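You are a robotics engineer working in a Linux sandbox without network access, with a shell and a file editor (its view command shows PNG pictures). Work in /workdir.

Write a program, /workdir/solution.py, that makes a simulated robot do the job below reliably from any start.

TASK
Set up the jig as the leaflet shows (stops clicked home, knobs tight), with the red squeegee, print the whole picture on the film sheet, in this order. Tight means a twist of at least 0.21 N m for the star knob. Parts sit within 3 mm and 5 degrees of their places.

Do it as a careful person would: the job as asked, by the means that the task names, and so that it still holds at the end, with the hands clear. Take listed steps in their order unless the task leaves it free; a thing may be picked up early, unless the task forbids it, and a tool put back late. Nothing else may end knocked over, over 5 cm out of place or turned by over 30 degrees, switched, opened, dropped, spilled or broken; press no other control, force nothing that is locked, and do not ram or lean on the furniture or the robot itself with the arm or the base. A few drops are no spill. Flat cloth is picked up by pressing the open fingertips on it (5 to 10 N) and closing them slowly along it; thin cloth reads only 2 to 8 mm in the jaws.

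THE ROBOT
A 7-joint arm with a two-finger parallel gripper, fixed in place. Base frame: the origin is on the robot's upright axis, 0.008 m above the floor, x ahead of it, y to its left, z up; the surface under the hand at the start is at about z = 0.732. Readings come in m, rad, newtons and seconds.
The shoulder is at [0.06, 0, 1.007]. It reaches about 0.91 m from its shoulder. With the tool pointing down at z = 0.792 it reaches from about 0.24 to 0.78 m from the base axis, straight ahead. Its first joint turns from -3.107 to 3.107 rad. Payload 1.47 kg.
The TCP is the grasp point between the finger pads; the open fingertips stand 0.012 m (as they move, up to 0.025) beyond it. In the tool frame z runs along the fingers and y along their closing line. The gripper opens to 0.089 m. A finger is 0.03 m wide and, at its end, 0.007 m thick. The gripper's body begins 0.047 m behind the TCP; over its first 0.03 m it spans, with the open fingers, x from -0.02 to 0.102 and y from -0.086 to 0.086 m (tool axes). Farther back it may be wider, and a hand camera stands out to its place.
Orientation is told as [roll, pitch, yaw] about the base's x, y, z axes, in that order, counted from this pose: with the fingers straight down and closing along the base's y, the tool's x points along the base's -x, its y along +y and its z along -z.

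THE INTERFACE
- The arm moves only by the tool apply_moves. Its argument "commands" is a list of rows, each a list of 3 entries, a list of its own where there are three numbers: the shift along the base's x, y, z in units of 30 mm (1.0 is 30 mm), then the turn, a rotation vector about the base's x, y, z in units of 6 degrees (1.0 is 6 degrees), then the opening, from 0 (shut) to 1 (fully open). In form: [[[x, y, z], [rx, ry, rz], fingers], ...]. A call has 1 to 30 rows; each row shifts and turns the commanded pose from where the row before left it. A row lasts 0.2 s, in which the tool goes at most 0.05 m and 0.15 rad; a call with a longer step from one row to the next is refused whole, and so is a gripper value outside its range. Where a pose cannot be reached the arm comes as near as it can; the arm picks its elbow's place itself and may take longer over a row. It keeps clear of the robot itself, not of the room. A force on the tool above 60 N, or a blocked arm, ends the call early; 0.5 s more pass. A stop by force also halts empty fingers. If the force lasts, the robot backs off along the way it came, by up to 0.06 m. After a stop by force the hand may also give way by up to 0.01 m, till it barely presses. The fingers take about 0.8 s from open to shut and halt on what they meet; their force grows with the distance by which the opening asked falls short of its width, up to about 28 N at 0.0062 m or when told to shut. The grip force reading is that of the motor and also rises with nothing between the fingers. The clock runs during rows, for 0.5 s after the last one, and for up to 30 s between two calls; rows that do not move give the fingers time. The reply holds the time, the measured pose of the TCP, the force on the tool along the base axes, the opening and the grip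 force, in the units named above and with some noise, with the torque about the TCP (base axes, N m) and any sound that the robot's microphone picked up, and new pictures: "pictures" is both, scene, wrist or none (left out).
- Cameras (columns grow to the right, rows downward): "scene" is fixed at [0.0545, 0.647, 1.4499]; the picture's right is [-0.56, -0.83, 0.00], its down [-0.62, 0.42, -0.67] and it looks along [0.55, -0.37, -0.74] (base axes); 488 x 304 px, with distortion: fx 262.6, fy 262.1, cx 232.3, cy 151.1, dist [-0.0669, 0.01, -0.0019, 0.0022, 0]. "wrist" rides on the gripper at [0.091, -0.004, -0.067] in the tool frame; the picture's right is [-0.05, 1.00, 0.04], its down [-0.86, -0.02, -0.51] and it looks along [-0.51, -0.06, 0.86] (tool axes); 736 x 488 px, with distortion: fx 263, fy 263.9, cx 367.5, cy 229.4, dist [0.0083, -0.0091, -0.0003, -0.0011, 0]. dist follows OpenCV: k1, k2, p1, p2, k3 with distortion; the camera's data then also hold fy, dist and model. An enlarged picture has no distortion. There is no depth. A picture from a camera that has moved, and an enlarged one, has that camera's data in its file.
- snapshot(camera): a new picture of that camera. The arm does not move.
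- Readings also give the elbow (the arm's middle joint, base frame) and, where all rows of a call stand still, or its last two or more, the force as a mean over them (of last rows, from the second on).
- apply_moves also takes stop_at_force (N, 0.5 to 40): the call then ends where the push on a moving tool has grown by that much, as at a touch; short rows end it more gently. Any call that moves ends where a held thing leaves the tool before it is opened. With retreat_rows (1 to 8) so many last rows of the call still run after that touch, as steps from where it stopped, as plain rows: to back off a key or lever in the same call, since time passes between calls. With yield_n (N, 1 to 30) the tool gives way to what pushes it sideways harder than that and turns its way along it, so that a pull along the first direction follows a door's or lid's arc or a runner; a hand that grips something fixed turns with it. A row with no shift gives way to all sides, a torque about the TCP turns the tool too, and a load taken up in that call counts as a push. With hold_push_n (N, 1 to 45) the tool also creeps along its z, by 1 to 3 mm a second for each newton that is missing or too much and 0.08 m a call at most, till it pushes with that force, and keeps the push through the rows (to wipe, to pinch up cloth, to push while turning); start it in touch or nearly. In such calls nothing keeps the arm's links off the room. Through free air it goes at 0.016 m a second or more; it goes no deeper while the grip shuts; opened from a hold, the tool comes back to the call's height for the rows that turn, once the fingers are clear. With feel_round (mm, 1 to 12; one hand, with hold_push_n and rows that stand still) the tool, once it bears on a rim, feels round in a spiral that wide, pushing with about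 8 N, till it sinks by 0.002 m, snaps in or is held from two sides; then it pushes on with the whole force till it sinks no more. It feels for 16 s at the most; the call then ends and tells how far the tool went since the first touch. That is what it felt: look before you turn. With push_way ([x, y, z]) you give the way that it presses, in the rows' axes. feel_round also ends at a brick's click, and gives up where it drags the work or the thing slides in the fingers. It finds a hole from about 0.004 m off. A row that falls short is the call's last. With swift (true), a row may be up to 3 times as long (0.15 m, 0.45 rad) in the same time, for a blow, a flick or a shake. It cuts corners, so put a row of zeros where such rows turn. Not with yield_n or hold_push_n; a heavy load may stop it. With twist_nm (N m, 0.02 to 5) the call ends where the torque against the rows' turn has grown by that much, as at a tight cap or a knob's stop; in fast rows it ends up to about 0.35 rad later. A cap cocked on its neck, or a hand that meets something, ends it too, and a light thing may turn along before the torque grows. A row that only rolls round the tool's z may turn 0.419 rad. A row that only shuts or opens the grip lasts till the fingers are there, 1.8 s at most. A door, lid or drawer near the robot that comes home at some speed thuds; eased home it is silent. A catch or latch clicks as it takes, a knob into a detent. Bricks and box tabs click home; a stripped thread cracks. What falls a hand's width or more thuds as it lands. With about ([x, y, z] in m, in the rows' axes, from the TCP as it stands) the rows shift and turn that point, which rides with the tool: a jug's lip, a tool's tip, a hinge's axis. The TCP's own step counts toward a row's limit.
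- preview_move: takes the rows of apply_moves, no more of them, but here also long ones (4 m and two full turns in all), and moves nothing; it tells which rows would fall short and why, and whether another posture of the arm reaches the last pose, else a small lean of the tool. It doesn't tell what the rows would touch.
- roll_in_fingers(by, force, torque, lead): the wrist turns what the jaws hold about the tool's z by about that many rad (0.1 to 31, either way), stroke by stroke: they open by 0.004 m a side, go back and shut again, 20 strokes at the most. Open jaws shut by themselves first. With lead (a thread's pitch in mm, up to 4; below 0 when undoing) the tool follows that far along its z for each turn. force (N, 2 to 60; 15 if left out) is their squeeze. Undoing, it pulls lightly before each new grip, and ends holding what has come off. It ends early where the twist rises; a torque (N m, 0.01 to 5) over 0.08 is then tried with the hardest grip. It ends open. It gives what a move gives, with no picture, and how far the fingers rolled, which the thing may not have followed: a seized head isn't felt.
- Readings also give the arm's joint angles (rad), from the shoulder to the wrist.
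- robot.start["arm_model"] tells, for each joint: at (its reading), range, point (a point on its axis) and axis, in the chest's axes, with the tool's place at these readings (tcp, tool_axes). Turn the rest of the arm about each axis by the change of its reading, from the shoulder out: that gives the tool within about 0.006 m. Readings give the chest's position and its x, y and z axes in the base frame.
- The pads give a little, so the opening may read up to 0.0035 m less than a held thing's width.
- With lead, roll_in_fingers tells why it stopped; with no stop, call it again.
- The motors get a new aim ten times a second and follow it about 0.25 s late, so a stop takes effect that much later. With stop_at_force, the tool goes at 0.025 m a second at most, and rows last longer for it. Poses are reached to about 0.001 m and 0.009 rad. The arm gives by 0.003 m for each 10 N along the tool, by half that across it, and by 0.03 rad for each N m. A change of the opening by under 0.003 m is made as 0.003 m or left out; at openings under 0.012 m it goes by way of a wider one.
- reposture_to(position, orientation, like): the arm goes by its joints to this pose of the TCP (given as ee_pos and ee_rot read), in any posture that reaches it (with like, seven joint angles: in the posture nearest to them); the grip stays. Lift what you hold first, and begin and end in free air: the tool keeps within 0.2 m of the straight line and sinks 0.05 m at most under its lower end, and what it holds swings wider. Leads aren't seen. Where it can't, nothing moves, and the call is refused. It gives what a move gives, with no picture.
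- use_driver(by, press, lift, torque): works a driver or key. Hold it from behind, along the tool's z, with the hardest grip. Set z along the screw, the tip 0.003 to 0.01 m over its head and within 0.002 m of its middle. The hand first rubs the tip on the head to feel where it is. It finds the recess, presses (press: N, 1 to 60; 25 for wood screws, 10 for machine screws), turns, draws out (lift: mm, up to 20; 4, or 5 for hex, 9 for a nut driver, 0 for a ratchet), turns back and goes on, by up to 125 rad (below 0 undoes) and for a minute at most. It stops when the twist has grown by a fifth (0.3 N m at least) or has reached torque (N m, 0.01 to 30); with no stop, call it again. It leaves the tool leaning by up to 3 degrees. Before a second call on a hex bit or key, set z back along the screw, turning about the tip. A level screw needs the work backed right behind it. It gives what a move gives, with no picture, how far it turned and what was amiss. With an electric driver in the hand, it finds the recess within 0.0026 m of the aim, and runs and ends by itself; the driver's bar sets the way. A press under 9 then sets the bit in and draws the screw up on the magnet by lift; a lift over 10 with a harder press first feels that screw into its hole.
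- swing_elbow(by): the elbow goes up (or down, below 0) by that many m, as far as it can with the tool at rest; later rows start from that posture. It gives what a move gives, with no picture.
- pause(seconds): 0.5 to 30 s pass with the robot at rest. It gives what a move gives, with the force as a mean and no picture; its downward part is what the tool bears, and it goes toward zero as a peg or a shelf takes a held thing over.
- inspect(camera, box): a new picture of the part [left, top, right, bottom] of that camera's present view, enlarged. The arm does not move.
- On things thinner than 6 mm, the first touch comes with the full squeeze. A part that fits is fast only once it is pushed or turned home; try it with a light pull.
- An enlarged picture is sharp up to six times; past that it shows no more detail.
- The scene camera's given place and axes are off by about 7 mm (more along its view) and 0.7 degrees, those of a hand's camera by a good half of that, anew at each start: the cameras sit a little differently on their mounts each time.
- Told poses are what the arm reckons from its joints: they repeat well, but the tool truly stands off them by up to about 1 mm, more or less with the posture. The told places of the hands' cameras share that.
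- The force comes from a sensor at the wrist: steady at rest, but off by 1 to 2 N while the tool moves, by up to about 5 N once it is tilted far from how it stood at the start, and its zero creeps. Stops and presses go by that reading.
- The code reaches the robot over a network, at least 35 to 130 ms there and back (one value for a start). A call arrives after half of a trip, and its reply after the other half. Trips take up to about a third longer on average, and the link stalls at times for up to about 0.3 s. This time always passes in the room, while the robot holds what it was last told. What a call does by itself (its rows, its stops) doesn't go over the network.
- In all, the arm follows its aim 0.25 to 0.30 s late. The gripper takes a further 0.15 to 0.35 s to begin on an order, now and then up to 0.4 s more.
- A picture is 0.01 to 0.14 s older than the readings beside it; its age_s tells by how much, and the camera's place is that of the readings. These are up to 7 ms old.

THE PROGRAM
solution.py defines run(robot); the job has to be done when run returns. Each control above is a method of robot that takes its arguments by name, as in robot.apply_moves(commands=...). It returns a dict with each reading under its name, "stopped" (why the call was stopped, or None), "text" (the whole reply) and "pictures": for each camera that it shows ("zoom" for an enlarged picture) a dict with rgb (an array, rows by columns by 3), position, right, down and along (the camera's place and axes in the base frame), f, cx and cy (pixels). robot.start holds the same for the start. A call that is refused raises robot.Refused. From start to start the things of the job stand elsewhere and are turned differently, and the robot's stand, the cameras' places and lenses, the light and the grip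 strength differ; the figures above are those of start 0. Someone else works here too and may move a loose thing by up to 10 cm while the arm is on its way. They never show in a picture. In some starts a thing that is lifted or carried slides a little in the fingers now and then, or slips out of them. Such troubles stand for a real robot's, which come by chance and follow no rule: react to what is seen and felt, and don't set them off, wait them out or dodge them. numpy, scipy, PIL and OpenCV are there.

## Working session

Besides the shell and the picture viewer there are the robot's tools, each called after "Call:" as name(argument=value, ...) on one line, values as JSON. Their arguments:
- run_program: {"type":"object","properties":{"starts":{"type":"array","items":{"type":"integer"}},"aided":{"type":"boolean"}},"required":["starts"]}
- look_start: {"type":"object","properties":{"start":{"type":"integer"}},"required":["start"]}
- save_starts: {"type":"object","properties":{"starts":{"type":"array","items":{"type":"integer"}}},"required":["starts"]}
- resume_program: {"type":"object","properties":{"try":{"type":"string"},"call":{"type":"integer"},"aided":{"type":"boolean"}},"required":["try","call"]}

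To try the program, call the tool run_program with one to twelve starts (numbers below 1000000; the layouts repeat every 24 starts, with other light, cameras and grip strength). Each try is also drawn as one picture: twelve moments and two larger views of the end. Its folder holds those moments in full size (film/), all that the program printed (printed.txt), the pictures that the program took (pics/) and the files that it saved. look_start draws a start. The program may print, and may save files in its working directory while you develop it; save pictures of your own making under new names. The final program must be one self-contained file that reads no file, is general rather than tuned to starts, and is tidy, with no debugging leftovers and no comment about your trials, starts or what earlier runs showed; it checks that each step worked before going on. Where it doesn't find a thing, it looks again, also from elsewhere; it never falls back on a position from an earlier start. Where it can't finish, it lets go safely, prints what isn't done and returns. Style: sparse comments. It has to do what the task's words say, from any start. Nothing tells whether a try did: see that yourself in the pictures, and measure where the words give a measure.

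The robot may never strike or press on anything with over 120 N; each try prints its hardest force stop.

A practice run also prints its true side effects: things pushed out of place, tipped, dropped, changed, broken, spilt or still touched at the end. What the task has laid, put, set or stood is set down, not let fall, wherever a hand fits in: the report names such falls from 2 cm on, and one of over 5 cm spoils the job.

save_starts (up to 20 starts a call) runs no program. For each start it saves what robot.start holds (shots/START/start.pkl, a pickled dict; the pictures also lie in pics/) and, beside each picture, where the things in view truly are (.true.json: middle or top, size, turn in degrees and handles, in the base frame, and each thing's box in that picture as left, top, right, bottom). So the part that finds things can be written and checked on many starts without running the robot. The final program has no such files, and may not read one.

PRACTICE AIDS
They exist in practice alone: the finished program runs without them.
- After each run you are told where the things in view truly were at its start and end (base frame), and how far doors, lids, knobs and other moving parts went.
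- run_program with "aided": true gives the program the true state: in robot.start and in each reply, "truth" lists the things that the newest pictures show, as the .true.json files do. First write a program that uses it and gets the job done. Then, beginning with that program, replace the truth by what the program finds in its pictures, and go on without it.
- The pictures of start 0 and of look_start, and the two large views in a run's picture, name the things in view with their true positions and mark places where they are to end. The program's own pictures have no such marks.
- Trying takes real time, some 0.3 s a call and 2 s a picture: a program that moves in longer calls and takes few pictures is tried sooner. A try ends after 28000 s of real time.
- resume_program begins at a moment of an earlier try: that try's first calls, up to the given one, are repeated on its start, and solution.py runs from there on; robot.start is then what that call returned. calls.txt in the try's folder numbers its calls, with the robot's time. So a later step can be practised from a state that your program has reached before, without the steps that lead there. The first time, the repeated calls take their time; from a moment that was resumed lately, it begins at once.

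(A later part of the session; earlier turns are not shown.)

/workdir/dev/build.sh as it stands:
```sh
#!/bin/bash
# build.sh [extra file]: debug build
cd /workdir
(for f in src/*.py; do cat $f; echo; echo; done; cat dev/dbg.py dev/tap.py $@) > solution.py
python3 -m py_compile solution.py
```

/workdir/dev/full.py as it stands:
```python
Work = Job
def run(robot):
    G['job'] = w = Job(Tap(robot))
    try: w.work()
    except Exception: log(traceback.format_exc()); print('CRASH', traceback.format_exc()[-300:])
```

```bash
cd /workdir && cat src/e_shapes.py src/g_bench.py src/i_grip.py
```

```text
def rings(*profile, sides=40):
    angles = np.arange(sides) * 2 * np.pi / sides
    return np.array([(r * np.cos(a), r * np.sin(a), z) for r, z in profile for a in angles]) * MM


def knob_pieces():
    angles = np.radians(np.arange(-18, 19, 4.5))
    lobe = np.array([(14.3 + 2.0 * np.cos(6 * a)) * level(a) for a in angles] + [vec(8, 7.5, 0), vec(8, -7.5, 0)]) * MM
    lobe = np.r_[lobe + 3 * MM * UP, lobe + 12.5 * MM * UP]
    return [rings((9, -13), (9, 3)), rings((12.3, 3), (12.3, 12.5))] + [lobe @ rz(k * np.pi / 3) for k in range(6)]


def centred(x, y, z):
    return (-x / 2, x / 2), (-y / 2, y / 2), (-z / 2, z / 2)


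# Each thing in its own frame: round ones about z, a stop's hole toward -z, the screen's ink toward +x.
ROUND = {"stop": (0.008, 0.021), "spacer": (0.009, 0.027), "knob": (0.0165, 0.026)}
BOXES = {
    "bar": [centred(0.220, 0.040, 0.009)],
    "screen": [((-0.145, 0.145), (y - 0.0125, y + 0.0125), (-0.0125, 0.0125)) for y in (-0.1025, 0.1025)]
    + [((x - 0.0125, x + 0.0125), (-0.115, 0.115), (-0.0125, 0.0125)) for x in (-0.1325, 0.1325)]
    + [((-0.125, 0.125), (-0.095, 0.095), (-0.0125, -0.012))],
    "squeegee": [((-0.011, 0.011), (-0.075, 0.075), (-0.025, 0.049))],
    "holder": [((-0.024, 0.024), (-0.086, 0.086), (0, 0.009))]
    + [((-0.024, 0.024), (y - 0.014, y + 0.014), (0, 0.058)) for y in (-0.072, 0.072)],
    "leaflet": [((-0.004, 0.29), (-0.199, 0.199), (-0.06, 0.003))],
    "wall": [((0.45, 0.6), (-1, 1), (0, 1)), ((0.37, 0.6), (0.25, 1), (0, 0.09))],
    "column": [((-0.065, 0.065), (-0.065, 0.065), (-0.4, 0.05))],
    "jig": [PLATE + ((-PLATE_HEIGHT, 0),)] + [strip + ((0, STRIP_HEIGHT),) for strip in STRIPS]
    + [((p[0] - 0.003, p[0] + 0.003), (p[1] - 0.003, p[1] + 0.003), (0, h))
       for places, h in ((PINS, PIN_HEIGHT), (STUDS, STUD_HEIGHT)) for p in places],
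}
PIECES = {"stop": [rings((8, -10.5), (8, 9.2), (7, 10.5))], "spacer": [rings((9, -13.5), (9, 13.5))],
          "knob": knob_pieces(), **{kind: [box_corners(*b) for b in boxes] for kind, boxes in BOXES.items()}}
MESH = (-0.120, 0.095), (-0.090, 0.090)
ON_SIDE = turn([0, np.pi / 2, 0])


class Thing:
    def __init__(self, kind, pose, quality=1.0, size=1.0):
        self.kind, self.pose, self.quality = kind, pose, quality
        self.boxes = size * np.array(BOXES.get(kind, []))
        self.pieces = [size * piece for piece in PIECES[kind]]
        self.corners = np.concatenate(self.pieces)
        self.fixed = kind in ("jig", "holder", "leaflet", "wall", "column")
        self.way_known = False
        self.failures = 0

    @property
    def lying(self):
        return self.kind in ROUND and abs(self.pose.R[2, 2]) < 0.7

    @property
    def upside_down(self):
        return self.kind in ("stop", "knob") and self.pose.R[2, 2] < -0.7

    @property
    def rest_height(self):
        """How high its middle is above its lowest point."""
        return -np.min(self.corners @ self.pose.R[2])

    def distances(self, points):
        """How far the points are from each of the thing's pieces; below zero within it."""
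        q = self.pose.local(points)
        if self.kind in ROUND:
            radius, height = ROUND[self.kind]
            gaps = [np.c_[np.hypot(q[:, 0], q[:, 1]) - radius, np.abs(q[:, 2]) - height / 2]]
        else:
            gaps = [np.maximum(np.min(box, 1) - q, q - np.max(box, 1)) for box in self.boxes]
        return np.array([np.linalg.norm(np.maximum(g, 0), axis=1) + np.minimum(g.max(1), 0) for g in gaps])

    def distance(self, points):
        return self.distances(points).min(0)

    def points(self):
        if self.kind in ROUND:
            radius, height = np.array(ROUND[self.kind]) / MM
            return rings(*[(radius, z) for z in np.linspace(-height / 2, height / 2, 5)], sides=16)
        return np.concatenate([skin((x, y, z[0]), (x, y, z[1]), 0.012) for x, y, z in self.boxes])

    def hulls(self, view, chosen=True):
        for piece in itertools.compress(self.pieces, np.broadcast_to(chosen, len(self.pieces))):
            if view.pose.local(self.pose(piece))[:, 2].max() > 0:
                pixels = view.project(self.pose(piece))
                order = cv2.convexHull(pixels.astype(np.float32), returnPoints=False)[:, 0]
                yield piece[order], pixels[order]

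    def mask(self, view, grow=0.0, chosen=True):
        mask = np.zeros(view.rgb.shape[:2], np.uint8)
        rim = int(min(2 * grow * view.f[0] / max(view.pose.local(self.pose.p)[2], 0.1), 200))
        for _, pixels in self.hulls(view, chosen):
            hull = np.round(pixels).astype(np.int32)
            cv2.fillConvexPoly(mask, hull, 1)
            if rim:
                cv2.polylines(mask, [hull], True, 1, rim)
        return mask > 0

    def outline(self, view, count=120):
        """Points of the thing, in its own frame, that lie on its outline in the view, with the normals there."""
        hulls = list(self.hulls(view))
        if not hulls:
            return np.zeros((0, 3)), np.zeros((0, 2))
        sides = [np.roll(pixels, -1, 0) - pixels for _, pixels in hulls]
        normals = [unit(np.c_[side[:, 1], -side[:, 0]]) for side in sides]
        all_points, all_normals = [], []
        for k, (corners, _) in enumerate(hulls):
            ends = np.r_[0, np.cumsum(np.linalg.norm(sides[k], axis=1))]
            at = np.interp(np.linspace(0, ends[-1], count, endpoint=False), ends, np.arange(len(ends)))
            i, share = at.astype(int) % len(corners), at[:, None] % 1
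            points = corners[i] * (1 - share) + np.roll(corners, -1, 0)[i] * share
            pixels = view.project(self.pose(points)) + 0.3 * normals[k][i]
            free = np.ones(count, bool)
            for (_, other), n in zip(hulls, normals):
                free &= (pixels @ n.T - np.sum(other * n, 1)).max(1) > 0
            all_points.append(points[free])
            all_normals.append(normals[k][i][free])
        return np.concatenate(all_points), np.concatenate(all_normals)
PARTS = {"screen": 1, "bar": 2, "stop": 3, "spacer": 4, "knob": 4}
BENCH = (-0.215, 0.46), (-0.74, 0.70)


class Bench:
    """What is known to be on the table."""

    def __init__(self, jig, shoulder):
        self.top = jig.raised(-PLATE_HEIGHT)
        self.things = [Thing("jig", jig), Thing("wall", self.top), Thing("column", Pose(shoulder))]
        self.colours = {}

    def all(self, *kinds):
        return [t for t in self.things if t.kind in kinds]

    def loose(self, kind):
        return [t for t in self.all(kind) if not t.fixed]

    def forget(self, *things):
        self.things = [t for t in self.things if t not in things]

    def ground(self, point, but=None):
        """The height of whatever a small part at this place would rest on."""
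        z = self.top.p[2]
        for thing in self.all("jig", "screen", "bar"):
            x, y, _ = thing.pose.local(point)
            for box in BOXES[thing.kind]:
                if thing is not but and np.ptp(box[0]) > 0.01 and within(x, y, box[:2]):
                    z = max(z, thing.pose.p[2] + box[2][1])
        return z

    def bears(self, points):
        x, y, _ = self.top.local(points).T
        return within(x, y, BENCH, -0.05).all()

    def gap(self, points, room, skip=(), most=0.03):
        """The least distance from the points to the things, less the room that each point asks for."""
        for thing in self.things:
            if thing not in skip:
                corners = thing.pose(thing.corners)
                outside = np.maximum(corners.min(0) - points, points - corners.max(0)).max(1)
                near = outside - room < most
                if near.any():
                    most = min(most, np.min(thing.distance(points[near]) - room[near]))
        return most

    def plain(self, view, kinds, grow=0.004):
        """The pixels that neither the hand nor things of these kinds take up."""
        valid = view.clear > 0
        for thing in self.all(*kinds):
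            valid &= ~thing.mask(view, grow)
        return valid

    def open_to(self, view, kind):
        """The pixels where nothing stands that has a colour like this kind's."""
        alike = ("squeegee", "holder") if kind in ("stop", "knob") else ()
        return self.plain(view, ("leaflet", *alike), 0.001)

    def unhidden(self, view, thing):
        """The pixels where neither the hand nor another thing is in front of this thing."""
        points = thing.pose(thing.points())
        points = points[::len(points) // 80 + 1]
        rays = points + np.arange(0.005, 0.15, 0.003)[:, None, None] * unit(view.pose.p - points)
        valid = self.open_to(view, thing.kind)
        for other in self.things:
            if other is not thing:
                valid &= ~other.mask(view, 0.0015, other.distances(rays.reshape(-1, 3)).min(1) < 0)
        return valid

    def in_sight(self, view, thing):
        ray = thing.pose.p + np.arange(0, 0.15, 0.004)[:, None] * unit(view.pose.p - thing.pose.p)
        return all(t.distance(ray).min() > 0 for t in self.all("squeegee", "holder", "screen", "jig") if t is not thing)

    def balance(self, view):
        """Gives the view the table's colour, from itself or else from the last such picture that showed it."""
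        pixels = np.stack(np.meshgrid(*[np.arange(4, n, 8) for n in view.size.astype(int)]), -1).reshape(-1, 2)
        x, y, _ = self.top.local(view.on_level(pixels, self.top.p[2])).T
        bare = self.plain(view, set(PIECES) - {"wall", "column"})[pixels[:, 1], pixels[:, 0]] & within(x, y, BENCH, -0.06)
        enlarged = not view.dist.any()
        if bare.sum() > 300:
            self.colours[enlarged] = np.median(view.rgb[pixels[bare, 1], pixels[bare, 0]], 0)
        view.table = self.colours.get(enlarged, self.colours.get(False, np.median(view.rgb, (0, 1))))
        return view

    def plan(self, view, image, height, cell):
        xs, ys = (np.arange(*span, cell) for span in BENCH)
        plan, valid = view.plan(self.top.raised(height), xs, ys, image)
        eye = self.top.local(view.pose.p)
        steep = np.hypot(xs[:, None] - eye[0], ys - eye[1]) < 1.3 * (eye[2] - height)
        return plan * (valid & steep), xs, ys

    def find_leaflet(self, view):
        """Its eight drawings on white give its place."""
        u, v = (grid.ravel() for grid in np.meshgrid(np.arange(0.008, 0.28, 0.014), np.arange(-0.19, 0.195, 0.014)))
        darkness = {0.056: (1, 0.8, 0.35, 0.45), 0.178: (0.3, 0.45, 0.45, 1)}
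        pattern = -sum(dark * within(u - row, v - column, centred(0.056, 0.072, 0)[:2])
                       for row in darkness for column, dark in zip((-0.142, -0.047, 0.047, 0.142), darkness[row]))
        pattern[within(u, v, ((0.017, 0.103), (-0.185, -0.1)))] = -1
        light = cv2.GaussianBlur(view.rgb.mean(2), (0, 0), view.f[0] / 80)
        slope = turn([0, -np.pi / 3, 0])

        def scores(spots, yaw, size):
            pixels = view.project(self.top(spots[:, None] + size * np.c_[u, v, 0 * u] @ (rz(yaw) @ slope).T))
            shown = view.shows(pixels) + 1e-6
            a, b = (shown * (t - np.sum(t * shown, 1, keepdims=True) / shown.sum(1, keepdims=True))
                    for t in (view.sample(light, pixels), pattern))
            return np.sum(unit(a) * unit(b), 1) * np.minimum(shown.mean(1) / 0.7, 1)

        def misfit(x):
            return (x[3] - 1.07) ** 2 - scores(vec([x[0], x[1], 0]), *x[2:])[0]

        spots = np.array(list(itertools.product(np.arange(0.2, 0.42, 0.012), np.arange(-0.25, 0.25, 0.012), [0])))
        guesses = [np.r_[spots[scores(spots, yaw, size).argmax(), :2], yaw, size]
                   for yaw in np.arange(-0.35, 0.36, 0.07) for size in (1.0, 1.07, 1.14)]
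        fit = min((minimize(misfit, x, method="Nelder-Mead") for x in sorted(guesses, key=misfit)[:3]), key=lambda r: r.fun)
        log('leaflet', fit.x, fit.fun)
        if fit.fun < -0.55:
            self.forget(*self.all("leaflet"))
            self.things.append(Thing("leaflet", self.top * Pose([*fit.x[:2], 0], rz(fit.x[2]) @ slope), size=fit.x[3]))

    def spot_screen(self, view, image):
        """The teal mesh gives its place but for a half turn; the frame reaches farther beyond it at the ink's end."""
        def paint(x, y):
            return 1.5 * within(x + middle, y, MESH) - 0.5 * within(x + middle, y, MESH, 0.02)

        def tone(pose, xs, ys, z):
            plan, valid = view.plan(pose.raised(z), np.linspace(*xs, 20), np.linspace(*ys, 20))
            return np.log(np.median(plan[valid], 0) + 4) if valid.mean() > 0.25 else np.full(3, np.nan)

        def doubt(pose):
            wood = np.nanmean([tone(pose, (-0.1, 0.1), (s * 0.096, s * 0.11), 0.0125) for s in (-1, 1)], 0)
            off = tone(pose, (0.128, 0.14), (-0.1, 0.1), 0.0125) - wood
            return 0.25 * abs(off.mean()) + norm(np.diff(off))

        middle = np.mean(MESH[0])
        plan, xs, ys = self.plan(view, (ramp(image, 0.55, 0.85) - 0.3) * self.plain(view, ("bar", "leaflet")), 0.01, 0.005)
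        score, x, y, yaw = best_match(plan, xs, ys, paint, 0.175, np.radians(np.arange(0, 180, 3)))
        if score < 0.2:
            return
        fits = []
        for flip in (0, np.pi):
            pose = self.top * Pose([x, y, 0.0125], rz(yaw + flip)) * Pose([-middle, 0, 0])
            if within(x, y, PLATE):
                pose = pose.raised(PLATE_HEIGHT + STRIP_HEIGHT)
            fits.append(Thing("screen", pose))
            fits[-1].quality = fit_mesh(view, image, fits[-1], (0.02, 0.008, 0.003, 0.002))
        doubts = [doubt(fit.pose) for fit in fits]
        screen = fits[int(doubts[1] < doubts[0])]
        screen.way_known = abs(doubts[0] - doubts[1]) > 0.05
        log('screen', score, doubts, [f.quality for f in fits])
        yield screen

    def find_squeegee(self, views):
        """Only its top shows red at that height from every side."""
        def paint(x, y):
            top = BOXES["squeegee"][0][:2]
            return 1.4 * within(x, y, top) - 0.4 * within(x, y, top, 0.012)

        images = [shade(view, "squeegee") for view in views]
        red, seen = 1, 0
        for view, image in zip(views, images):
            plan, xs, ys = self.plan(view, image + 1, 0.1, 0.003)
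            red, seen = np.minimum(red, np.where(plan > 0, plan - 1, 1)), seen + (plan > 0)
        score, x, y, yaw = best_match(red * (seen > 1), xs, ys, paint, 0.1, np.radians(np.arange(-90, 90, 2)))
        if score < 0.3:
            return
        fits = [Thing("squeegee", self.top * Pose([x, y, 0.057], rz(yaw))) for _ in views]
        for view, image, fit in zip(views, images, fits):
            share = fit_outline(view, image, view.clear > 0, fit, (0.008, 0.004, 0.002))
            fit.quality = share * cover(view, image, view.clear > 0, fit)[0]
        best = max(fits, key=lambda fit: fit.quality)
        self.forget(*self.all("squeegee", "holder"))
        self.things += [best, Thing("holder", best.pose.raised(-0.057))]

    def spot_round(self, view, image, valid, kind):
        radius, height = ROUND[kind]
        middle = 0.6 * height
        plan, xs, ys = self.plan(view, image * valid, middle, 0.0015)
        for i, j in patches(plan, 0.0015, radius)[:30]:
            spot = self.top([xs[i], ys[j], middle])
            pixel = view.project(spot)
            if not any(t.fixed and t.mask(view, 0.004)[int(pixel[1]), int(pixel[0])] for t in self.all(kind)):
                grounds = {self.ground(view.on_level(pixel, spot[2] + h)) for h in (0, PLATE_HEIGHT, 0.046)}
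                fits = [fit_round(view, image, valid, kind, pixel, ground) for ground in grounds]
                fits = [t for t, ground in zip(fits, grounds) if abs(self.ground(t.pose.p) - ground) < 0.004]
                yield from sorted(fits, key=lambda t: -t.quality)[:1]

    def spot_bars(self, view, image, valid):
        def paint(x, y):
            return 1.5 * within(x, y, top) - 0.5 * within(x, y, top, 0.006)

        top = BOXES["bar"][0][:2]
        plan, xs, ys = self.plan(view, ((image - 0.5) * valid).astype(np.float32), 0.009, 0.003)
        for thing in self.all("bar"):
            if thing.fixed:
                plan[self.plan(view, thing.mask(view, 0.005).astype(np.float32), 0.009, 0.003)[0] > 0] = 0
        for _ in range(2):
            if (plan > 0).sum() < 300:
                return
            _, x, y, yaw = best_match(plan + 0.6 * np.maximum(plan, 0), xs, ys, paint, 0.125, np.radians(np.arange(0, 180, 3)))
            bar = Thing("bar", self.top * Pose([x, y, 0.0045], rz(yaw)))
            edges = fit_outline(view, image, valid, bar, (0.008, 0.003, 0.002))
            shown, colour = cover(view, image, valid, bar)
            bar.quality = edges * min(1, colour / 0.8) * min(1, shown / 0.8)
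            yield bar
            q = (np.stack(np.meshgrid(xs, ys, [0], indexing="ij"), -1)[:, :, 0] - [x, y, 0]) @ rz(yaw)
            plan[within(q[..., 0], q[..., 1], top, 0.003)] = -0.5

    def spot(self, view, image, valid, kind):
        if kind in ROUND:
            return self.spot_round(view, image, valid, kind)
        return self.spot_bars(view, image, valid) if kind == "bar" else self.spot_screen(view, image)

    def update(self, view):
        """Takes in what the view shows of the loose parts, and drops those that it shows to be gone."""
        for kind, count in PARTS.items():
            if len(self.all(kind)) - len(self.loose(kind)) == count:
                self.forget(*self.loose(kind))
                continue
            image, valid, seen = shade(view, kind), self.open_to(view, kind), []
            for new in [t for t in self.spot(view, image, valid, kind) if t.quality > 0.62 and self.in_sight(view, t)]:
                apart = {"bar": 0.03, "screen": np.inf}.get(kind, 0.014)
                same = [t for t in self.all(kind) if norm((t.pose.p - new.pose.p)[:2]) < apart]
                old = same[0] if same else new
                if not same:
                    self.things.append(new)
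                    log('   new', kind, (self.top.local(new.pose.p) * 1000).round(), round(new.quality, 2), new.pose.R[2, 2].round())
                elif not old.fixed and (new.quality > old.quality or new.quality > 0.8 and norm(old.pose.p - new.pose.p) > 0.004):
                    self.shift(old, new)
                seen.append(old)
            for old in self.loose(kind):
                if old not in seen and self.in_sight(view, old):
                    nearer = [t.mask(view) for t in self.all("squeegee", "holder", *ROUND) if t is not old]
                    shown, colour = cover(view, image, valid & ~np.any(nearer, 0), old)
                    if shown > 0.45 and colour < (0.6 if kind == "bar" else 0.3):
                        log('   gone', kind, (self.top.local(old.pose.p) * 1000).round(), shown, colour)
                        self.forget(old)

    @staticmethod
    def shift(old, new):
        """Gives a known thing its newly measured pose, keeping which way round it is."""
        axis = 0 if old.kind == "bar" else 2
        agree = old.pose.R[:, axis] @ new.pose.R[:, axis]
        old.way_known = new.way_known or old.way_known and abs(agree) > 0.9 and norm(old.pose.p - new.pose.p) < 0.014
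        flip = np.diag([-1.0, -1, 1]) if old.kind == "bar" else np.diag([1.0, -1, -1])
        old.pose = Pose(new.pose.p, new.pose.R @ flip) if agree < 0 and (old.kind == "bar" or old.way_known) else new.pose
        old.quality = new.quality
LEANS = (0, 0.25, -0.25, 0.5, -0.5, 0.8)


class Grip:
    """A way to hold a thing: `hold` is the thing's pose in the tool frame."""

    def __init__(self, thing, tool, width, cost, rough=False):
        self.hold, self.width, self.cost, self.rough = tool.inv() * thing.pose, width, cost, rough
        self.opening = width + 0.014

    def tool(self, pose):
        return pose * self.hold.inv()


def plain_grips(thing, leans=LEANS):
    """Grips from above, with the hand leaning by these angles about its closing line."""
    pose, both = thing.pose, vec(0, np.pi)
    if thing.kind == "screen":
        ways = [(pose([0, y, 0.001]), pose.yaw + both, 0.025, 0.009, (0, -0.015, 0.015, -0.03, 0.03), 0) for y in (-0.1025, 0.1025)]
        ways.append((pose([-0.1325, 0, 0.001]), pose.yaw + both + np.pi / 2, 0.025, 0.009, (0,), 0.5))
    elif thing.kind == "bar":
        ways = [(pose.p, pose.yaw + both, 0.04, 0.003, (0, -0.01, 0.01, -0.02, 0.02, -0.035, 0.035), 0)]
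    elif thing.kind == "squeegee":
        ways = [(pose([0, 0, 0.033]), pose.yaw + both + np.pi / 2, 0.022, 0.016, (0,), 0)]
    elif thing.lying:
        radius, height = ROUND[thing.kind]
        yaws = heading(pose.R[:, 2]) + both
        ways = [(pose.p, yaws, 2 * radius, thing.rest_height - 0.0023, (0, -0.006, 0.006, -0.011, 0.011), 0),
                (pose.p, yaws + np.pi / 2, height, thing.rest_height - 0.003, (0, -0.006, 0.006, -0.011, 0.011), 0.3)]
    elif thing.kind == "knob" and thing.upside_down:
        ways = [(pose.p + 0.005 * UP, pose.yaw + np.arange(0.5, 6) * np.pi / 3, 0.018, 0.007, (0,), 0)]
    elif thing.kind == "knob":
        ways = [(pose([0, 0, 0.008]), pose.yaw + np.arange(6) * np.pi / 3, 0.029, 0.014, (0,), 0)]
    else:
        radius, height = ROUND[thing.kind]
        ways = [(pose.p + (height / 2 - 0.008) * UP, np.arange(12) * np.pi / 6, 2 * radius, 0.008, (0, -0.008, 0.008), 0)]
    return [Grip(thing, pinch(point, yaw, lean, width, below, aside), width, cost + abs(lean) + 25 * abs(aside))
            for point, yaws, width, below, asides, cost in ways for yaw in yaws for aside in asides for lean in leans]


def raising_grips(thing):
    """Slanting grips on a lying part, from which a quarter turn of the wrist stands it up."""
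    radius, height = ROUND[thing.kind]
    pose, yaw = thing.pose, heading(thing.pose.R[:, 2])
    point = pose([0, 0, height / 2 - 0.0045])
    return [Grip(thing, pinch(point, yaw + flip, lean, 2 * radius, thing.rest_height - 0.0012), 2 * radius, cost)
            for flip, lean, cost in ((0, 1.0, 0), (0, 0.87, 0.2), (np.pi, -0.52, 0.3))]


def rough_grip(thing, yaw, lean, tilt, aside, depth):
    """A grip askew, good only for getting a part out of a tight place; the last three run from -1 to 1."""
    point = thing.pose.p
    if thing.kind == "bar":
        yaw -= wrap(yaw - thing.pose.yaw, np.pi)
        below, sideways, along = 0.003, 0.0, 0.095 * aside
    else:
        sideways, along = 0.25 * tilt, 0.012 * aside
        below = thing.rest_height - 0.003 + 0.0015 * depth if thing.lying else 0.007 + 0.002 * depth
        point = point if thing.lying else point + (thing.rest_height - 0.004) * UP
    width = np.ptp(thing.pose(thing.corners) @ level(yaw + np.pi / 2))
    tool = Pose(point, turn(sideways * level(yaw))) * pinch(np.zeros(3), yaw, lean, width, below, along)
    askew = abs(np.sin(2 * (yaw - heading(thing.pose.R[:, 2])))) if thing.lying else 0.0
    return Grip(thing, tool, width, 0.3 * (abs(lean) + tilt ** 2 + aside ** 2 + askew) + 0.1 * (1 - depth), True)


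def working_grips(thing):
    """The grips from which the thing can go to its place."""
    return [] if thing.upside_down else raising_grips(thing) if thing.lying else plain_grips(thing)


def upright(R):
    """These axes, turned the shortest way till the third points up."""
    return turn(unit(np.cross(R[:, 2], UP)) * np.arccos(np.clip(R[2, 2], -1, 1))) @ R
```

```bash
cd /workdir && dev/build.sh dev/full.py && wc -l solution.py && cat dev/dbg.py dev/tap.py dev/e.sh dev/c.sh
```

```text
1873 solution.py


import pickle, time
def true_jig(truth):
    f = [t for t in truth if t['name'] == 'film sheet'][0]
    c = np.array(f['own_corners']); e = c[2] + c[3] - c[0] - c[1]
    return Pose(c.mean(0), rz(heading(e))) * Pose([0.008, 0, 0])


import sys, traceback
np.set_printoptions(suppress=True, precision=4, linewidth=200)
_log = open('log.txt', 'w')
G = {'n': 0, 'truth': None, 'job': None}
def log(*a):
    print(*a, file=_log, flush=True)
_print = print
def print(*a, **k):
    _print(*a, **k)
    if 'file' not in k: _print('>>', *a, file=_log, flush=True)
class Tap:
    def __init__(s, r):
        s.r = r; s.start = r.start; s.Refused = r.Refused; G['truth'] = r.start.get('truth')
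    def __getattr__(s, name):
        def call(**kw):
            G['n'] += 1
            who = '/'.join(f.name for f in traceback.extract_stack()[:-1] if f.filename == __file__ and f.name not in ('run', '_run', 'follow', '<lambda>', 'work', 'attempt', 'fetch', 'move', 'look', 'zoom', 'fit'))
            try: d = getattr(s.r, name)(**kw)
            except s.Refused as e:
                log(G['n'], who, name, 'REFUSED', e); raise
            if 'truth' in d: G['truth'] = d['truth']
            job = G['job']
            if 'ee_pos' in d:
                J = getattr(job, 'jig', None) or Pose()
                known = ('time_s', 'ee_', 'force:', 'ft_', 'grip_', 'grasp_', 'joint', 'elbow', 'chest')
                extra = [l for l in d['text'].splitlines() if not l.startswith(known)]
                o = {k: (len(v) if k == 'commands' else np.round(v, 3).tolist()) for k, v in kw.items() if name != 'reposture_to'}
                log(G['n'], f"{d['time_s']:.0f}s", who, '' if name == 'apply_moves' else name, ' '.join(f'{k[:7]}={v}' for k, v in o.items()), 'p', (J.local(d['ee_pos']) * 1000).round(1), 'r', d['ee_rot'],
                    'F', (np.array(d['force']) @ J.R).round(1), 'T', (np.array(d['ft_torque']) @ J.R).round(2), f"w{d['grip_width']*1000:.1f} g{d['grasp_force']}", 'q', np.round(d['joint angles'], 1), *extra)
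            for cam, pic in (d.get('pictures') or {}).items():
                a = job.arm; m = job.eye.mount; J = getattr(job, 'jig', None) or Pose()
                nm = f"i{G['n']:04d}"
                pickle.dump(dict(pic, rgb=cv2.imencode('.jpg', pic['rgb'], [cv2.IMWRITE_JPEG_QUALITY, 98, cv2.IMWRITE_JPEG_SAMPLING_FACTOR, cv2.IMWRITE_JPEG_SAMPLING_FACTOR_444])[1], p=a.pose.p, R=a.pose.R, width=a.width, q=a.joints, mount=(m.p, m.R), jig=(J.p, J.R), truth=d.get('truth'), who=who, cam=kw.get('camera'), kind=cam), open(nm + '.pkl', 'wb'))
                log(G['n'], who, 'PIC', nm)
            return d
        return call
def save_state(w, name):
    d = dict(jig=(w.jig.p, w.jig.R), mount=(w.eye.mount.p, w.eye.mount.R), colours=w.bench.colours, aim=(w.arm.aim.p, w.arm.aim.R), opening=w.arm.opening, n=G['n'],
             things=[(t.kind, t.pose.p, t.pose.R, t.quality, np.abs(t.corners).max() / np.abs(np.concatenate(PIECES[t.kind])).max(), t.fixed, t.way_known) for t in w.bench.things],
             start={k: v for k, v in w.robot.start.items()}, held=w.held and (w.bench.things.index(w.held), w.hold.p, w.hold.R, w.origin.p, w.origin.R, w.span))
    d['start'] = dict(d['start'], pictures={k: dict(v, rgb=v['rgb'].shape) for k, v in d['start']['pictures'].items()}); pickle.dump(d, open(name + '.state', 'wb')); log('STATE', name, 'after call', G['n'])
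def load_state(robot, blob, cls=None):
    d = pickle.loads(blob); r = Tap(robot); now = r.start; r.start = d['start']
    for v in r.start['pictures'].values():
        if isinstance(v['rgb'], tuple): v['rgb'] = np.zeros(v['rgb'], np.uint8)
    w = G['job'] = (cls or Work)(r); w.arm.read(now if 'ee_pos' in now else r.pause(seconds=0.5)); w.arm.aim = Pose(*d['aim']); w.arm.opening = d['opening']; G['n'] += d['n']
    w.jig = Pose(*d['jig']); w.table = w.jig.p[2] - PLATE_HEIGHT; w.eye.mount = Pose(*d['mount']); w.bench = Bench(w.jig, w.kin.shoulder); w.bench.colours = d['colours']; w.bench.things = []
    for k, p, R, q, size, f, wk in d['things']:
        t = Thing(k, Pose(p, R), q, size); t.fixed, t.way_known = f, wk; w.bench.things.append(t)
    if d.get('held'): i, p, R, op, oR, w.span = d['held']; w.held, w.hold, w.origin = w.bench.things[i], Pose(p, R), Pose(op, oR)
    return w
def truth_of(t):
    c = [x for x in G['truth'] or [] if x['name'].endswith(t.kind)]
    return min(c, key=lambda x: norm(x['centre'] - t.pose.p)) if c else None
def scene_zoom(w, p, half=41):
    S = View(w.robot.start['pictures']['scene']); c = np.clip(S.project(p), [half + 1, half * .63 + 1], S.size - [half + 1, half * .63 + 1])
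    w.robot.inspect(camera='scene', box=[int(c[0] - half), int(c[1] - half * .63), int(c[0] + half), int(c[1] + half * .63)])
def off_truth(w, t):
    x = truth_of(t)
    if not x: return ''
    d = np.array(x['centre']) - t.pose.p
    return f"TRUE-off {'tool' if w.held else 'jig'} {((d @ (w.arm.pose.R if w.held else w.jig.R)) * 1000).round(1)} tilt {x['tilt']}"
def way_truth(t):
    x = truth_of(t)
    return x and f"TRUE-way {level(np.radians(x['yaw'])) @ t.pose.R[:, 2]:.2f}"
def snap(w):
    w.robot.snapshot(camera='wrist'); scene_zoom(w, w.arm.pose.p, 60)
#!/bin/bash
# e.sh run [from-step] [to-step]: events only
awk -v a="${2:-0}" -v b="${3:-99}" '/^STEP/{s=$2} s>=a && s<=b' /workdir/runs/$1/log.txt | awk '/^[0-9]+ .* PIC /{p=$1; next} /^[0-9]+ [0-9]+s /{if ($0 ~ /heard|left the|out of reach|blocked|above 60|slipp|REFUSED/) {i=match($0,/heard|stopped|out of reach/); print $1,$2,$3,substr($0,i,150)}; next} /^STATE/{next} /^(fit|FAILED|STEP)/{print p, $0; next} {print}' | sed -E 's/  +/ /g; s/\[ /[/g; s/([0-9]\.[0-9]{4})[0-9]+/\1/g; s/np.float(64|32)//g; s/TRUE-off/T/' | cut -c1-${4:-170}
#!/bin/bash
# c.sh run from to [cols]: calls and notes in that range
awk -v a=$2 -v b=$3 '/^[0-9]+ /{n=$1} n>=a && n<=b' /workdir/runs/$1/log.txt | grep -v -E ' PIC |^STATE' | sed -E -e 's/the force on the tool changed by as much as was asked.*/FORCE/; s/mean force[^]]*\]//; s/  */ /g; s/\[ /[/g; s/ \]/]/g; s/command=/n/; s/ push_wa=\[0, 0, -1\]//; s/TRUE-off/T/; s/([0-9]\.[0-9]{4})[0-9]+/\1/g; s/^([0-9]+ [0-9]+s) [a-z_]+\//\1 /' | if [ -z "$Q" ]; then sed -E 's/ r \[[^]]*\]//; s/ q \[[^]]*\]//; s/ T \[[^]]*\] w/ w/'; else cat; fi | cut -c1-${4:-220}
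```

Call:
run_program(starts=[0,1,2,3,4,5,6,7,8,9,10,11], aided=true)

```text
start 0: the simulator could not run this start; take another

start 1: the simulator could not run this start; take another

start 2: the simulator could not run this start; take another

start 3: the simulator could not run this start; take another

start 4: the program ran to its end; ended at 329 s after 210 calls; force stops 0; side effects: none; picture: runs/024_start4/film.png
truly, at the start (base frame, m): teal printing screen middle [0.072, 0.71, 0.746], turned -69.0 degrees; brass spacer middle [0.403, 0.147, 0.747], turned 42.0 degrees; brass spacer middle [0.592, 0.461, 0.747], turned -28.0 degrees; brass spacer middle [0.717, 0.233, 0.747], turned 23.0 degrees; brass spacer middle [0.702, 0.382, 0.747], turned -81.0 degrees; clamp bar middle [0.548, 0.184, 0.738], turned -63.0 degrees; clamp bar middle [0.728, 0.146, 0.738], turned -52.0 degrees; register stop middle [0.536, 0.257, 0.741], turned -28.0 degrees; register stop middle [0.605, 0.096, 0.741], turned 102.0 degrees; register stop middle [0.427, 0.308, 0.741], turned 66.0 degrees; star knob middle [0.672, 0.423, 0.746], turned -54.0 degrees; star knob middle [0.652, 0.16, 0.746], turned 128.0 degrees; star knob middle [0.524, 0.38, 0.746], turned -56.0 degrees; star knob middle [0.501, 0.318, 0.746], turned -162.0 degrees; red squeegee middle [0.639, 0.358, 0.79], turned -40.0 degrees; film sheet middle [0.311, 0.435, 0.752], its own corners [[0.175, 0.406, 0.751], [0.305, 0.296, 0.752], [0.447, 0.464, 0.751], [0.317, 0.574, 0.752]], 100% lying open
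truly, at the end (base frame, m): teal printing screen middle [0.072, 0.71, 0.746], turned -69.0 degrees; brass spacer middle [0.403, 0.147, 0.747], turned 42.0 degrees; brass spacer middle [0.592, 0.461, 0.747], turned -28.0 degrees; brass spacer middle [0.717, 0.233, 0.747], turned 23.0 degrees; brass spacer middle [0.702, 0.382, 0.747], turned -81.0 degrees; clamp bar middle [0.548, 0.184, 0.738], turned -63.0 degrees; clamp bar middle [0.728, 0.146, 0.738], turned -52.0 degrees; register stop middle [0.536, 0.257, 0.741], turned -28.0 degrees; register stop middle [0.605, 0.096, 0.741], turned 102.0 degrees; register stop middle [0.446, 0.233, 0.741], turned -65.0 degrees; star knob middle [0.672, 0.423, 0.746], turned -54.0 degrees; star knob middle [0.652, 0.16, 0.746], turned 128.0 degrees; star knob middle [0.524, 0.38, 0.746], turned -56.0 degrees; star knob middle [0.485, 0.251, 0.746], turned -166.0 degrees; red squeegee middle [0.639, 0.358, 0.79], turned -40.0 degrees; film sheet middle [0.311, 0.435, 0.752], its own corners [[0.175, 0.406, 0.751], [0.305, 0.296, 0.752], [0.447, 0.464, 0.751], [0.317, 0.574, 0.752]], 100% lying open
Not done (it found no way there; nothing moved): stop 1, stop 2, stop 3, screen, spacer 1, spacer 2, spacer 3, spacer 4, bar 1, bar 2, knob 1, knob 2, knob 3, knob 4, print

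start 5: the simulator could not run this start; take another

start 6: the program ran to its end; ended at 70 s after 67 calls; force stops 0; side effects: none; picture: runs/024_start6/film.png
truly, at the start (base frame, m): teal printing screen middle [0.474, 0.391, 0.751], turned 92.0 degrees; brass spacer middle [0.6, -0.122, 0.752], turned -104.0 degrees; brass spacer middle [0.229, 0.086, 0.752], turned 111.0 degrees; brass spacer middle [0.629, -0.373, 0.752], turned -102.0 degrees; brass spacer middle [0.383, -0.2, 0.752], turned -53.0 degrees; clamp bar middle [0.321, -0.361, 0.743], turned 88.0 degrees; clamp bar middle [0.415, -0.542, 0.743], turned -84.0 degrees; register stop middle [0.411, -0.293, 0.747], turned -44.0 degrees; register stop middle [0.612, -0.083, 0.747], turned 12.0 degrees; register stop middle [0.447, -0.292, 0.747], turned -67.0 degrees; star knob middle [0.627, 0.003, 0.752], turned -125.0 degrees; star knob middle [0.317, -0.214, 0.752], turned 21.0 degrees; star knob middle [0.365, -0.152, 0.752], turned -156.0 degrees; star knob middle [0.467, -0.163, 0.752], turned 166.0 degrees; red squeegee middle [0.53, -0.271, 0.796], turned -93.0 degrees; film sheet middle [0.392, 0.037, 0.757], its own corners [[0.287, 0.127, 0.757], [0.278, -0.043, 0.757], [0.498, -0.054, 0.757], [0.506, 0.116, 0.757]], 100% lying open
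truly, at the end (base frame, m): teal printing screen middle [0.474, 0.391, 0.751], turned 92.0 degrees; brass spacer middle [0.6, -0.122, 0.752], turned -104.0 degrees; brass spacer middle [0.229, 0.086, 0.752], turned 111.0 degrees; brass spacer middle [0.629, -0.373, 0.752], turned -102.0 degrees; brass spacer middle [0.383, -0.2, 0.752], turned -53.0 degrees; clamp bar middle [0.321, -0.361, 0.743], turned 88.0 degrees; clamp bar middle [0.415, -0.542, 0.743], turned -84.0 degrees; register stop middle [0.411, -0.293, 0.747], turned -44.0 degrees; register stop middle [0.612, -0.083, 0.747], turned 12.0 degrees; register stop middle [0.447, -0.292, 0.747], turned -67.0 degrees; star knob middle [0.627, 0.003, 0.752], turned -125.0 degrees; star knob middle [0.317, -0.214, 0.752], turned 21.0 degrees; star knob middle [0.365, -0.152, 0.752], turned -156.0 degrees; star knob middle [0.467, -0.163, 0.752], turned 166.0 degrees; red squeegee middle [0.53, -0.271, 0.796], turned -93.0 degrees; film sheet middle [0.392, 0.037, 0.757], its own corners [[0.287, 0.127, 0.757], [0.278, -0.043, 0.757], [0.498, -0.054, 0.757], [0.506, 0.116, 0.757]], 100% lying open
Not done (it found no way there; nothing moved): look over the table, stop 1, stop 2, stop 3, screen, spacer 1, spacer 2, spacer 3, spacer 4, bar 1, bar 2, knob 1, knob 2, knob 3, knob 4, print

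start 7: the simulator could not run this start; take another

start 8: the simulator could not run this start; take another

start 9: the simulator could not run this start; take another

start 10: the simulator could not run this start; take another

start 11: the simulator could not run this start; take another
```

```bash
cd /workdir; ls -d runs/024* ; ls runs/024_start0 2>/dev/null | head; dev/c.sh 024_start6 0 40 260; df -h . | tail -1; du -sh runs
```

```text
runs/024_start0
runs/024_start1
runs/024_start10
runs/024_start11
runs/024_start2
runs/024_start3
runs/024_start4
runs/024_start5
runs/024_start6
runs/024_start7
runs/024_start8
runs/024_start9
i0004.pkl
i0007.pkl
i0011.pkl
i0015.pkl
i0018.pkl
i0022.pkl
i0025.pkl
i0028.pkl
i0031.pkl
i0034.pkl
STEP 0 look over the table
1 3s find_jig/look_down/hover/travel/glide reposture_to p [367.6 8.4 1061.4] F [-0.5 -0.1 -0.1] w88.9 g0.1
2 5s find_jig/look_down/hover/travel/glide reposture_to p [352.1 19.8 1023.5] F [-0.3 0.1 -0.2] w88.9 g0.1
3 6s find_jig/look_down/hover/travel/climb n2 p [352.1 19.7 1023.6] F [-0.2 -0.1 0.2] w88.9 g0.1 
5 10s find_jig/calibrate/travel/glide reposture_to p [419.6 88. 925.1] F [-0.1 0. 0.1] w88.9 g0.1
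6 11s find_jig/calibrate/travel/climb n2 p [419.5 87.9 909.5] F [0.1 0. 0.2] w88.9 g0.0
8 12s find_jig/calibrate/travel/climb n2 p [420. 87.3 925.4] F [0.1 0. -0.2] w88.9 g0.1
9 14s find_jig/calibrate/travel/glide reposture_to p [456.1 5.2 925.5] F [0.1 0. 0.1] w88.9 g0.1
10 15s find_jig/calibrate/travel/climb n2 p [455.5 5.3 909.7] F [0. 0.2 0.2] w88.9 g0.1
12 16s find_jig/calibrate/travel/climb n2 p [456. 6. 925.6] F [-0.1 0.2 0.1] w88.9 g0.0
13 20s find_jig/calibrate/travel/glide reposture_to p [427.6 37.1 930.2] F [-0.1 -0.2 0.2] w88.9 g0.1
14 21s find_jig/calibrate/travel/climb n2 p [427.6 37. 930.3] F [0. -0.2 0.3] w88.9 g0.0 
16 24s find_jig/calibrate/travel/glide reposture_to p [414.7 -12.2 925.1] F [0.1 -0.2 0.] w88.9 g0.1
17 25s find_jig/calibrate/travel/climb n2 p [414.4 -12.3 910.] F [-0.2 -0.2 0.1] w88.9 g0.1
19 26s find_jig/calibrate/travel/climb n2 p [414.3 -12.1 925.4] F [-0.2 -0.1 0.1] w88.9 g0.0
20 28s find_jig/calibrate/travel/glide reposture_to p [449.6 66.3 924.9] F [-0.2 0.1 -0.1] w88.9 g0.0
21 29s find_jig/calibrate/travel/climb n2 p [448.2 65.6 910.1] F [-0.1 0. 0.2] w88.9 g0.1
jig 0.9725 [0.4001 0.0363 0.7571] -0.0481 [-0.0011 0.001 -0.0482] [0.0008 -0.0025 -0.0075] [0.0069 0.0033 -0.0039]
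23 32s find_leaflet/travel/glide reposture_to p [40.3 30.5 280.3] F [-0.3 0.2 -0.3] w88.9 g0.0
24 33s find_leaflet/travel/climb n2 p [40.5 30.4 280.2] F [-0.2 -0.1 -0.3] w88.9 g0.0 
leaflet [0.3021 -0.0465 -0.1598 1.0952] -0.7544
26 39s look_down/hover/travel/glide reposture_to p [12.1 328.8 208.7] F [-0.4 -0. 0.] w88.9 g0.1
27 40s look_down/hover/travel/climb n2 p [12.3 328.3 208.8] F [-0.4 -0.1 -0.1] w88.9 g0.0 
29 43s look_down/hover/travel/glide reposture_to p [194.4 -113. 208.8] F [-0.3 0.1 -0.3] w88.9 g0.0
30 45s look_down/hover/travel/climb n2 p [193.9 -114.2 208.8] F [-0.1 -0. -0.3] w88.9 g0.0 
32 46s look_down/hover/travel/glide reposture_to p [171.3 -372. 207.9] F [0.2 0.2 -0.3] w88.9 g0.1
33 47s look_down/hover/travel/climb n2 p [171.7 -370.9 208.8] F [0.1 0.1 -0.3] w88.9 g0.0 
35 49s look_down/hover/travel/glide reposture_to p [-93.8 -403.8 207.7] F [0.5 0. 0.2] w88.9 g0.0
36 50s look_down/hover/travel/climb n2 p [-92.9 -404.5 208.3] F [0.2 0.1 0.] w88.9 g0.0
38 survey/look_down/hover/travel/glide reposture_to REFUSED it found no way there; nothing moved
FAILED survey it found no way there; nothing moved
/dev/vda        252G  3.2G   78G   4% /
1.8G	runs
```

```bash
cd /workdir && Q=1 dev/c.sh 024_start6 0 30 330 | grep -E "glide|REFUSED" | head -20; echo; grep -n -B6 REFUSED runs/024_start4/log.txt | head -30 | cut -c1-330
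```

```text
1 3s find_jig/look_down/hover/travel/glide reposture_to p [367.6 8.4 1061.4] r [0.293, 0.134, -1.435] F [-0.5 -0.1 -0.1] T [0.03 -0.07 0.] w88.9 g0.1 q [0.7 -1. -0.5 2.5 -0.4 1.2 -1.3]
2 5s find_jig/look_down/hover/travel/glide reposture_to p [352.1 19.8 1023.5] r [0.002, 0.45, -3.07] F [-0.3 0.1 -0.2] T [-0.02 -0.05 0.] w88.9 g0.1 q [0.1 -1.1 -0. 2.8 -0. 1. -0.]
5 10s find_jig/calibrate/travel/glide reposture_to p [419.6 88. 925.1] r [-0.002, 0.0, 1.855] F [-0.1 0. 0.1] T [0. -0.02 0.01] w88.9 g0.1 q [0.2 -0.3 0. 2.5 0. 1. 1.5]
9 14s find_jig/calibrate/travel/glide reposture_to p [456.1 5.2 925.5] r [0.002, -0.006, 0.754] F [0.1 0. 0.1] T [-0.01 0.01 0.01] w88.9 g0.1 q [-0. -0.2 0. 2.4 0. 1. 2.4]
13 20s find_jig/calibrate/travel/glide reposture_to p [427.6 37.1 930.2] r [-0.002, -0.202, -3.124] F [-0.1 -0.2 0.2] T [0.03 -0.01 0.] w88.9 g0.1 q [0.2 -0.1 -0.1 2.3 0. 1.2 0.1]
16 24s find_jig/calibrate/travel/glide reposture_to p [414.7 -12.2 925.1] r [0.002, 0.0, -1.625] F [0.1 -0.2 0.] T [0.04 0.01 0.] w88.9 g0.1 q [-0. -0.3 -0. 2.5 -0. 1. -1.5]
20 28s find_jig/calibrate/travel/glide reposture_to p [449.6 66.3 924.9] r [0.003, 0.002, -0.527] F [-0.2 0.1 -0.1] T [-0.02 -0.02 0.01] w88.9 g0.0 q [0.2 -0.2 -0. 2.4 -0. 1. -2.4]
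23 32s find_leaflet/travel/glide reposture_to p [40.3 30.5 280.3] r [-0.001, -0.501, -0.225] F [-0.3 0.2 -0.3] T [-0.03 -0.05 0.] w88.9 g0.0 q [0.3 -0.6 -0. 2.6 -0.3 0.8 -2.5]
26 39s look_down/hover/travel/glide reposture_to p [12.1 328.8 208.7] r [0.002, 0.452, -2.358] F [-0.4 -0. 0.] T [0. -0.06 0.] w88.9 g0.1 q [0.7 -0.1 0.1 2.3 0. 0.5 -0.]
29 43s look_down/hover/travel/glide reposture_to p [194.4 -113. 208.8] r [0.002, 0.447, 2.985] F [-0.3 0.1 -0.3] T [-0.01 -0.07 0.01] w88.9 g0.0 q [-0.1 -0. -0.1 2.3 -0. 0.5 0.]

94-66 132s fit_stop/mount/put_round/take/travel/climb  command=2 p [ -83.9 -223.5   49.3] r [-0.005, 0.869, -2.784] F [ 0.5 -0.4 -0.2] T [0.03 0.03 0.03] w29.5 g0.0 q [ 0.8  0.4 -0.   2.8  0.4 -1.   0.1] mean force: [0.63, 0.06, -0.31]
95-67 fit_stop/mount/put_round/take/recheck PIC i0067
96-fit stop 0.99 1.0 [ 0.1 -0.2  0. ] 0.0 TRUE-off jig [0.7 0.2 0.8] tilt 88
97-68 134s fit_stop/mount/put_round/take  command=9 stop_at=6 p [ -84.5 -224.    10.9] r [-0.005, 0.867, -2.784] F [ 0.3 -0.4 -0.3] T [0.02 0.01 0.03] w29.5 g0.1 q [ 0.7  0.6 -0.   2.8  0.3 -1.1  0.1]
98-69 135s fit_stop/mount/put_round/take/jaws  command=1 p [ -84.5 -224.    10.9] r [-0.005, 0.867, -2.784] F [ 0.2 -0.4 -0.3] T [ 0.01 -0.    0.03] w16.1 g27.6 q [ 0.7  0.6 -0.   2.8  0.3 -1.1  0.1] mean force: [0.45, -0.07, -0.42]
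99-70 139s fit_stop/mount/put_round/carry/travel/climb  command=7 p [ -84.  -224.3  146.3] r [-0.003, 0.869, -2.784] F [ 0.4 -0.3 -0.5] T [ 0.01 -0.01  0.02] w16.1 g28.6 q [ 0.8 -0.   0.   2.9  0.7 -0.6 -0.3]
100:71 fit_stop/mount/put_round/carry/travel/glide reposture_to REFUSED it found no way there; nothing moved
--
124-92 168s fit_stop/mount/put_round/take/travel/climb  command=2 p [ -85.5 -223.4   47.7] r [0.0, 1.002, -2.756] F [ 0.5 -0.5 -0.3] T [ 0.02 -0.01  0.04] w30.4 g0.1 q [ 0.7  0.6  0.   2.8  0.3 -1.3  0.1] mean force: [0.71, -0.08, -0.47]
125-93 fit_stop/mount/put_round/take/recheck PIC i0093
126-fit stop 0.98 1.0 [-0.  0.  0.] 0.0 TRUE-off jig [1.  0.2 0.8] tilt 88
127-94 170s fit_stop/mount/put_round/take  command=9 stop_at=6 p [ -85.9 -223.6    9.5] r [0.0, 1.002, -2.756] F [ 0.4 -0.5  0. ] T [0.03 0.04 0.02] w30.4 g0.1 q [ 0.7  0.8  0.   2.7  0.3 -1.4  0.1]
128-95 172s fit_stop/mount/put_round/take/jaws  command=1 p [ -85.9 -223.6    9.6] r [0.0, 1.003, -2.756] F [ 0.3 -0.5  0. ] T [0.02 0.01 0.03] w16.1 g28.0 q [ 0.7  0.8  0.   2.7  0.3 -1.4  0.1] mean force: [0.61, -0.07, -0.09]
129-96 175s fit_stop/mount/put_round/carry/travel/climb  command=8 p [ -86.5 -223.2  159.8] r [0.002, 1.003, -2.756] F [ 0.7 -0.7 -0.5] T [0.03 0.01 0.04] w16.1 g28.3 q [ 0.8  0.   0.   2.9  0.5 -0.8 -0.1]
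130:97 fit_stop/mount/put_round/carry/travel/glide reposture_to REFUSED it found no way there; nothing moved
--
154-118 204s fit_stop/mount/put_round/take/travel/climb  command=2 p [ -85.3 -224.8   49.4] r [-0.002, 0.869, -2.746] F [ 0.4 -0.2 -0.4] T [-0.01 -0.01  0.  ] w29.5 g0.0 q [ 0.7  0.4  0.   2.8  0.3 -1.   0. ] mean force: [0.45, 0.13, -0.41]
155-119 fit_stop/mount/put_round/take/recheck PIC i0119
156-fit stop 0.99 1.0 [0.1 0.2 0. ] 0.0 TRUE-off jig [ 0.5 -0.2  0.8] tilt 89
157-120 207s fit_stop/mount/put_round/take  command=9 stop_at=6 p [ -85.7 -224.8   10.7] r [-0.002, 0.869, -2.746] F [ 0.3 -0.2 -0.5] T [-0.01 -0.02  0.  ] w29.5 g0.1 q [ 0.7  0.6  0.   2.8  0.3 -1.1  0.1]
158-121 208s fit_stop/mount/put_round/take/jaws  command=1 p [ -85.7 -224.8   10.8] r [-0.002, 0.869, -2.746] F [ 0.4 -0.3 -0.4] T [-0.   -0.01  0.01] w15.5 g27.8 q [ 0.7  0.6  0.   2.8  0.3 -1.1  0.1] mean force: [0.32, 0.13, -0.45]
159-122 212s fit_stop/mount/put_round/carry/travel/climb  command=7 p [ -85.4 -225.7  145.9] r [-0.002, 0.869, -2.744] F [ 0.5 -0.3 -0.4] T [ 0.01  0.02 -0.01] w15.5 g27.6 q [ 0.8 -0.1  0.   2.9  0.5 -0.6 -0.2]
160:123 fit_stop/mount/put_round/carry/travel/glide reposture_to REFUSED it found no way there; nothing moved
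--
184-144 241s fit_stop/mount/put_round/take/travel/climb  command=2 p [ -85.6 -225.6   49.1] r [0.0, 0.865, -2.759] F [ 0.5 -0.3 -0.1] T [ 0.03  0.04 -0.01] w30.4 g0.1 q [ 0.7  0.4 -0.   2.8  0.3 -1.   0.1] mean force: [0.53, 0.05, -0.16]
185-145 fit_stop/mount/put_round/take/recheck PIC i0145
186-fit stop 0.99 1.0 [-0.2  0.   0. ] 0.0 TRUE-off jig [0.9 0.1 0.8] tilt 89
187-146 243s fit_stop/mount/put_round/take  command=9 stop_at=6 p [ -86.5 -226.1   10.9] r [-0.002, 0.865, -2.761] F [ 0.3 -0.2 -0.2] T [0.02 0.01 0.  ] w30.4 g0.1 q [ 0.7  0.6 -0.   2.8  0.3 -1.1  0.1]
188-147 245s fit_stop/mount/put_round/take/jaws  command=1 p [ -86.5 -226.1   11. ] r [0.0, 0.865, -2.761] F [ 0.3 -0.5  0. ] T [0.02 0.01 0.01] w15.5 g28.0 q [ 0.7  0.6 -0.   2.8  0.3 -1.1  0.1] mean force: [0.52, -0.08, -0.16]
189-148 248s fit_stop/mount/put_round/carry/travel/climb  command=7 p [ -85.9 -225.7  145.8] r [0.0, 0.869, -2.76] F [ 0.2 -0.2 -0.1] T [0.02 0.01 0.  ] w15.5 g28.1 q [ 0.8 -0.   0.   2.9  0.6 -0.6 -0.2]
```

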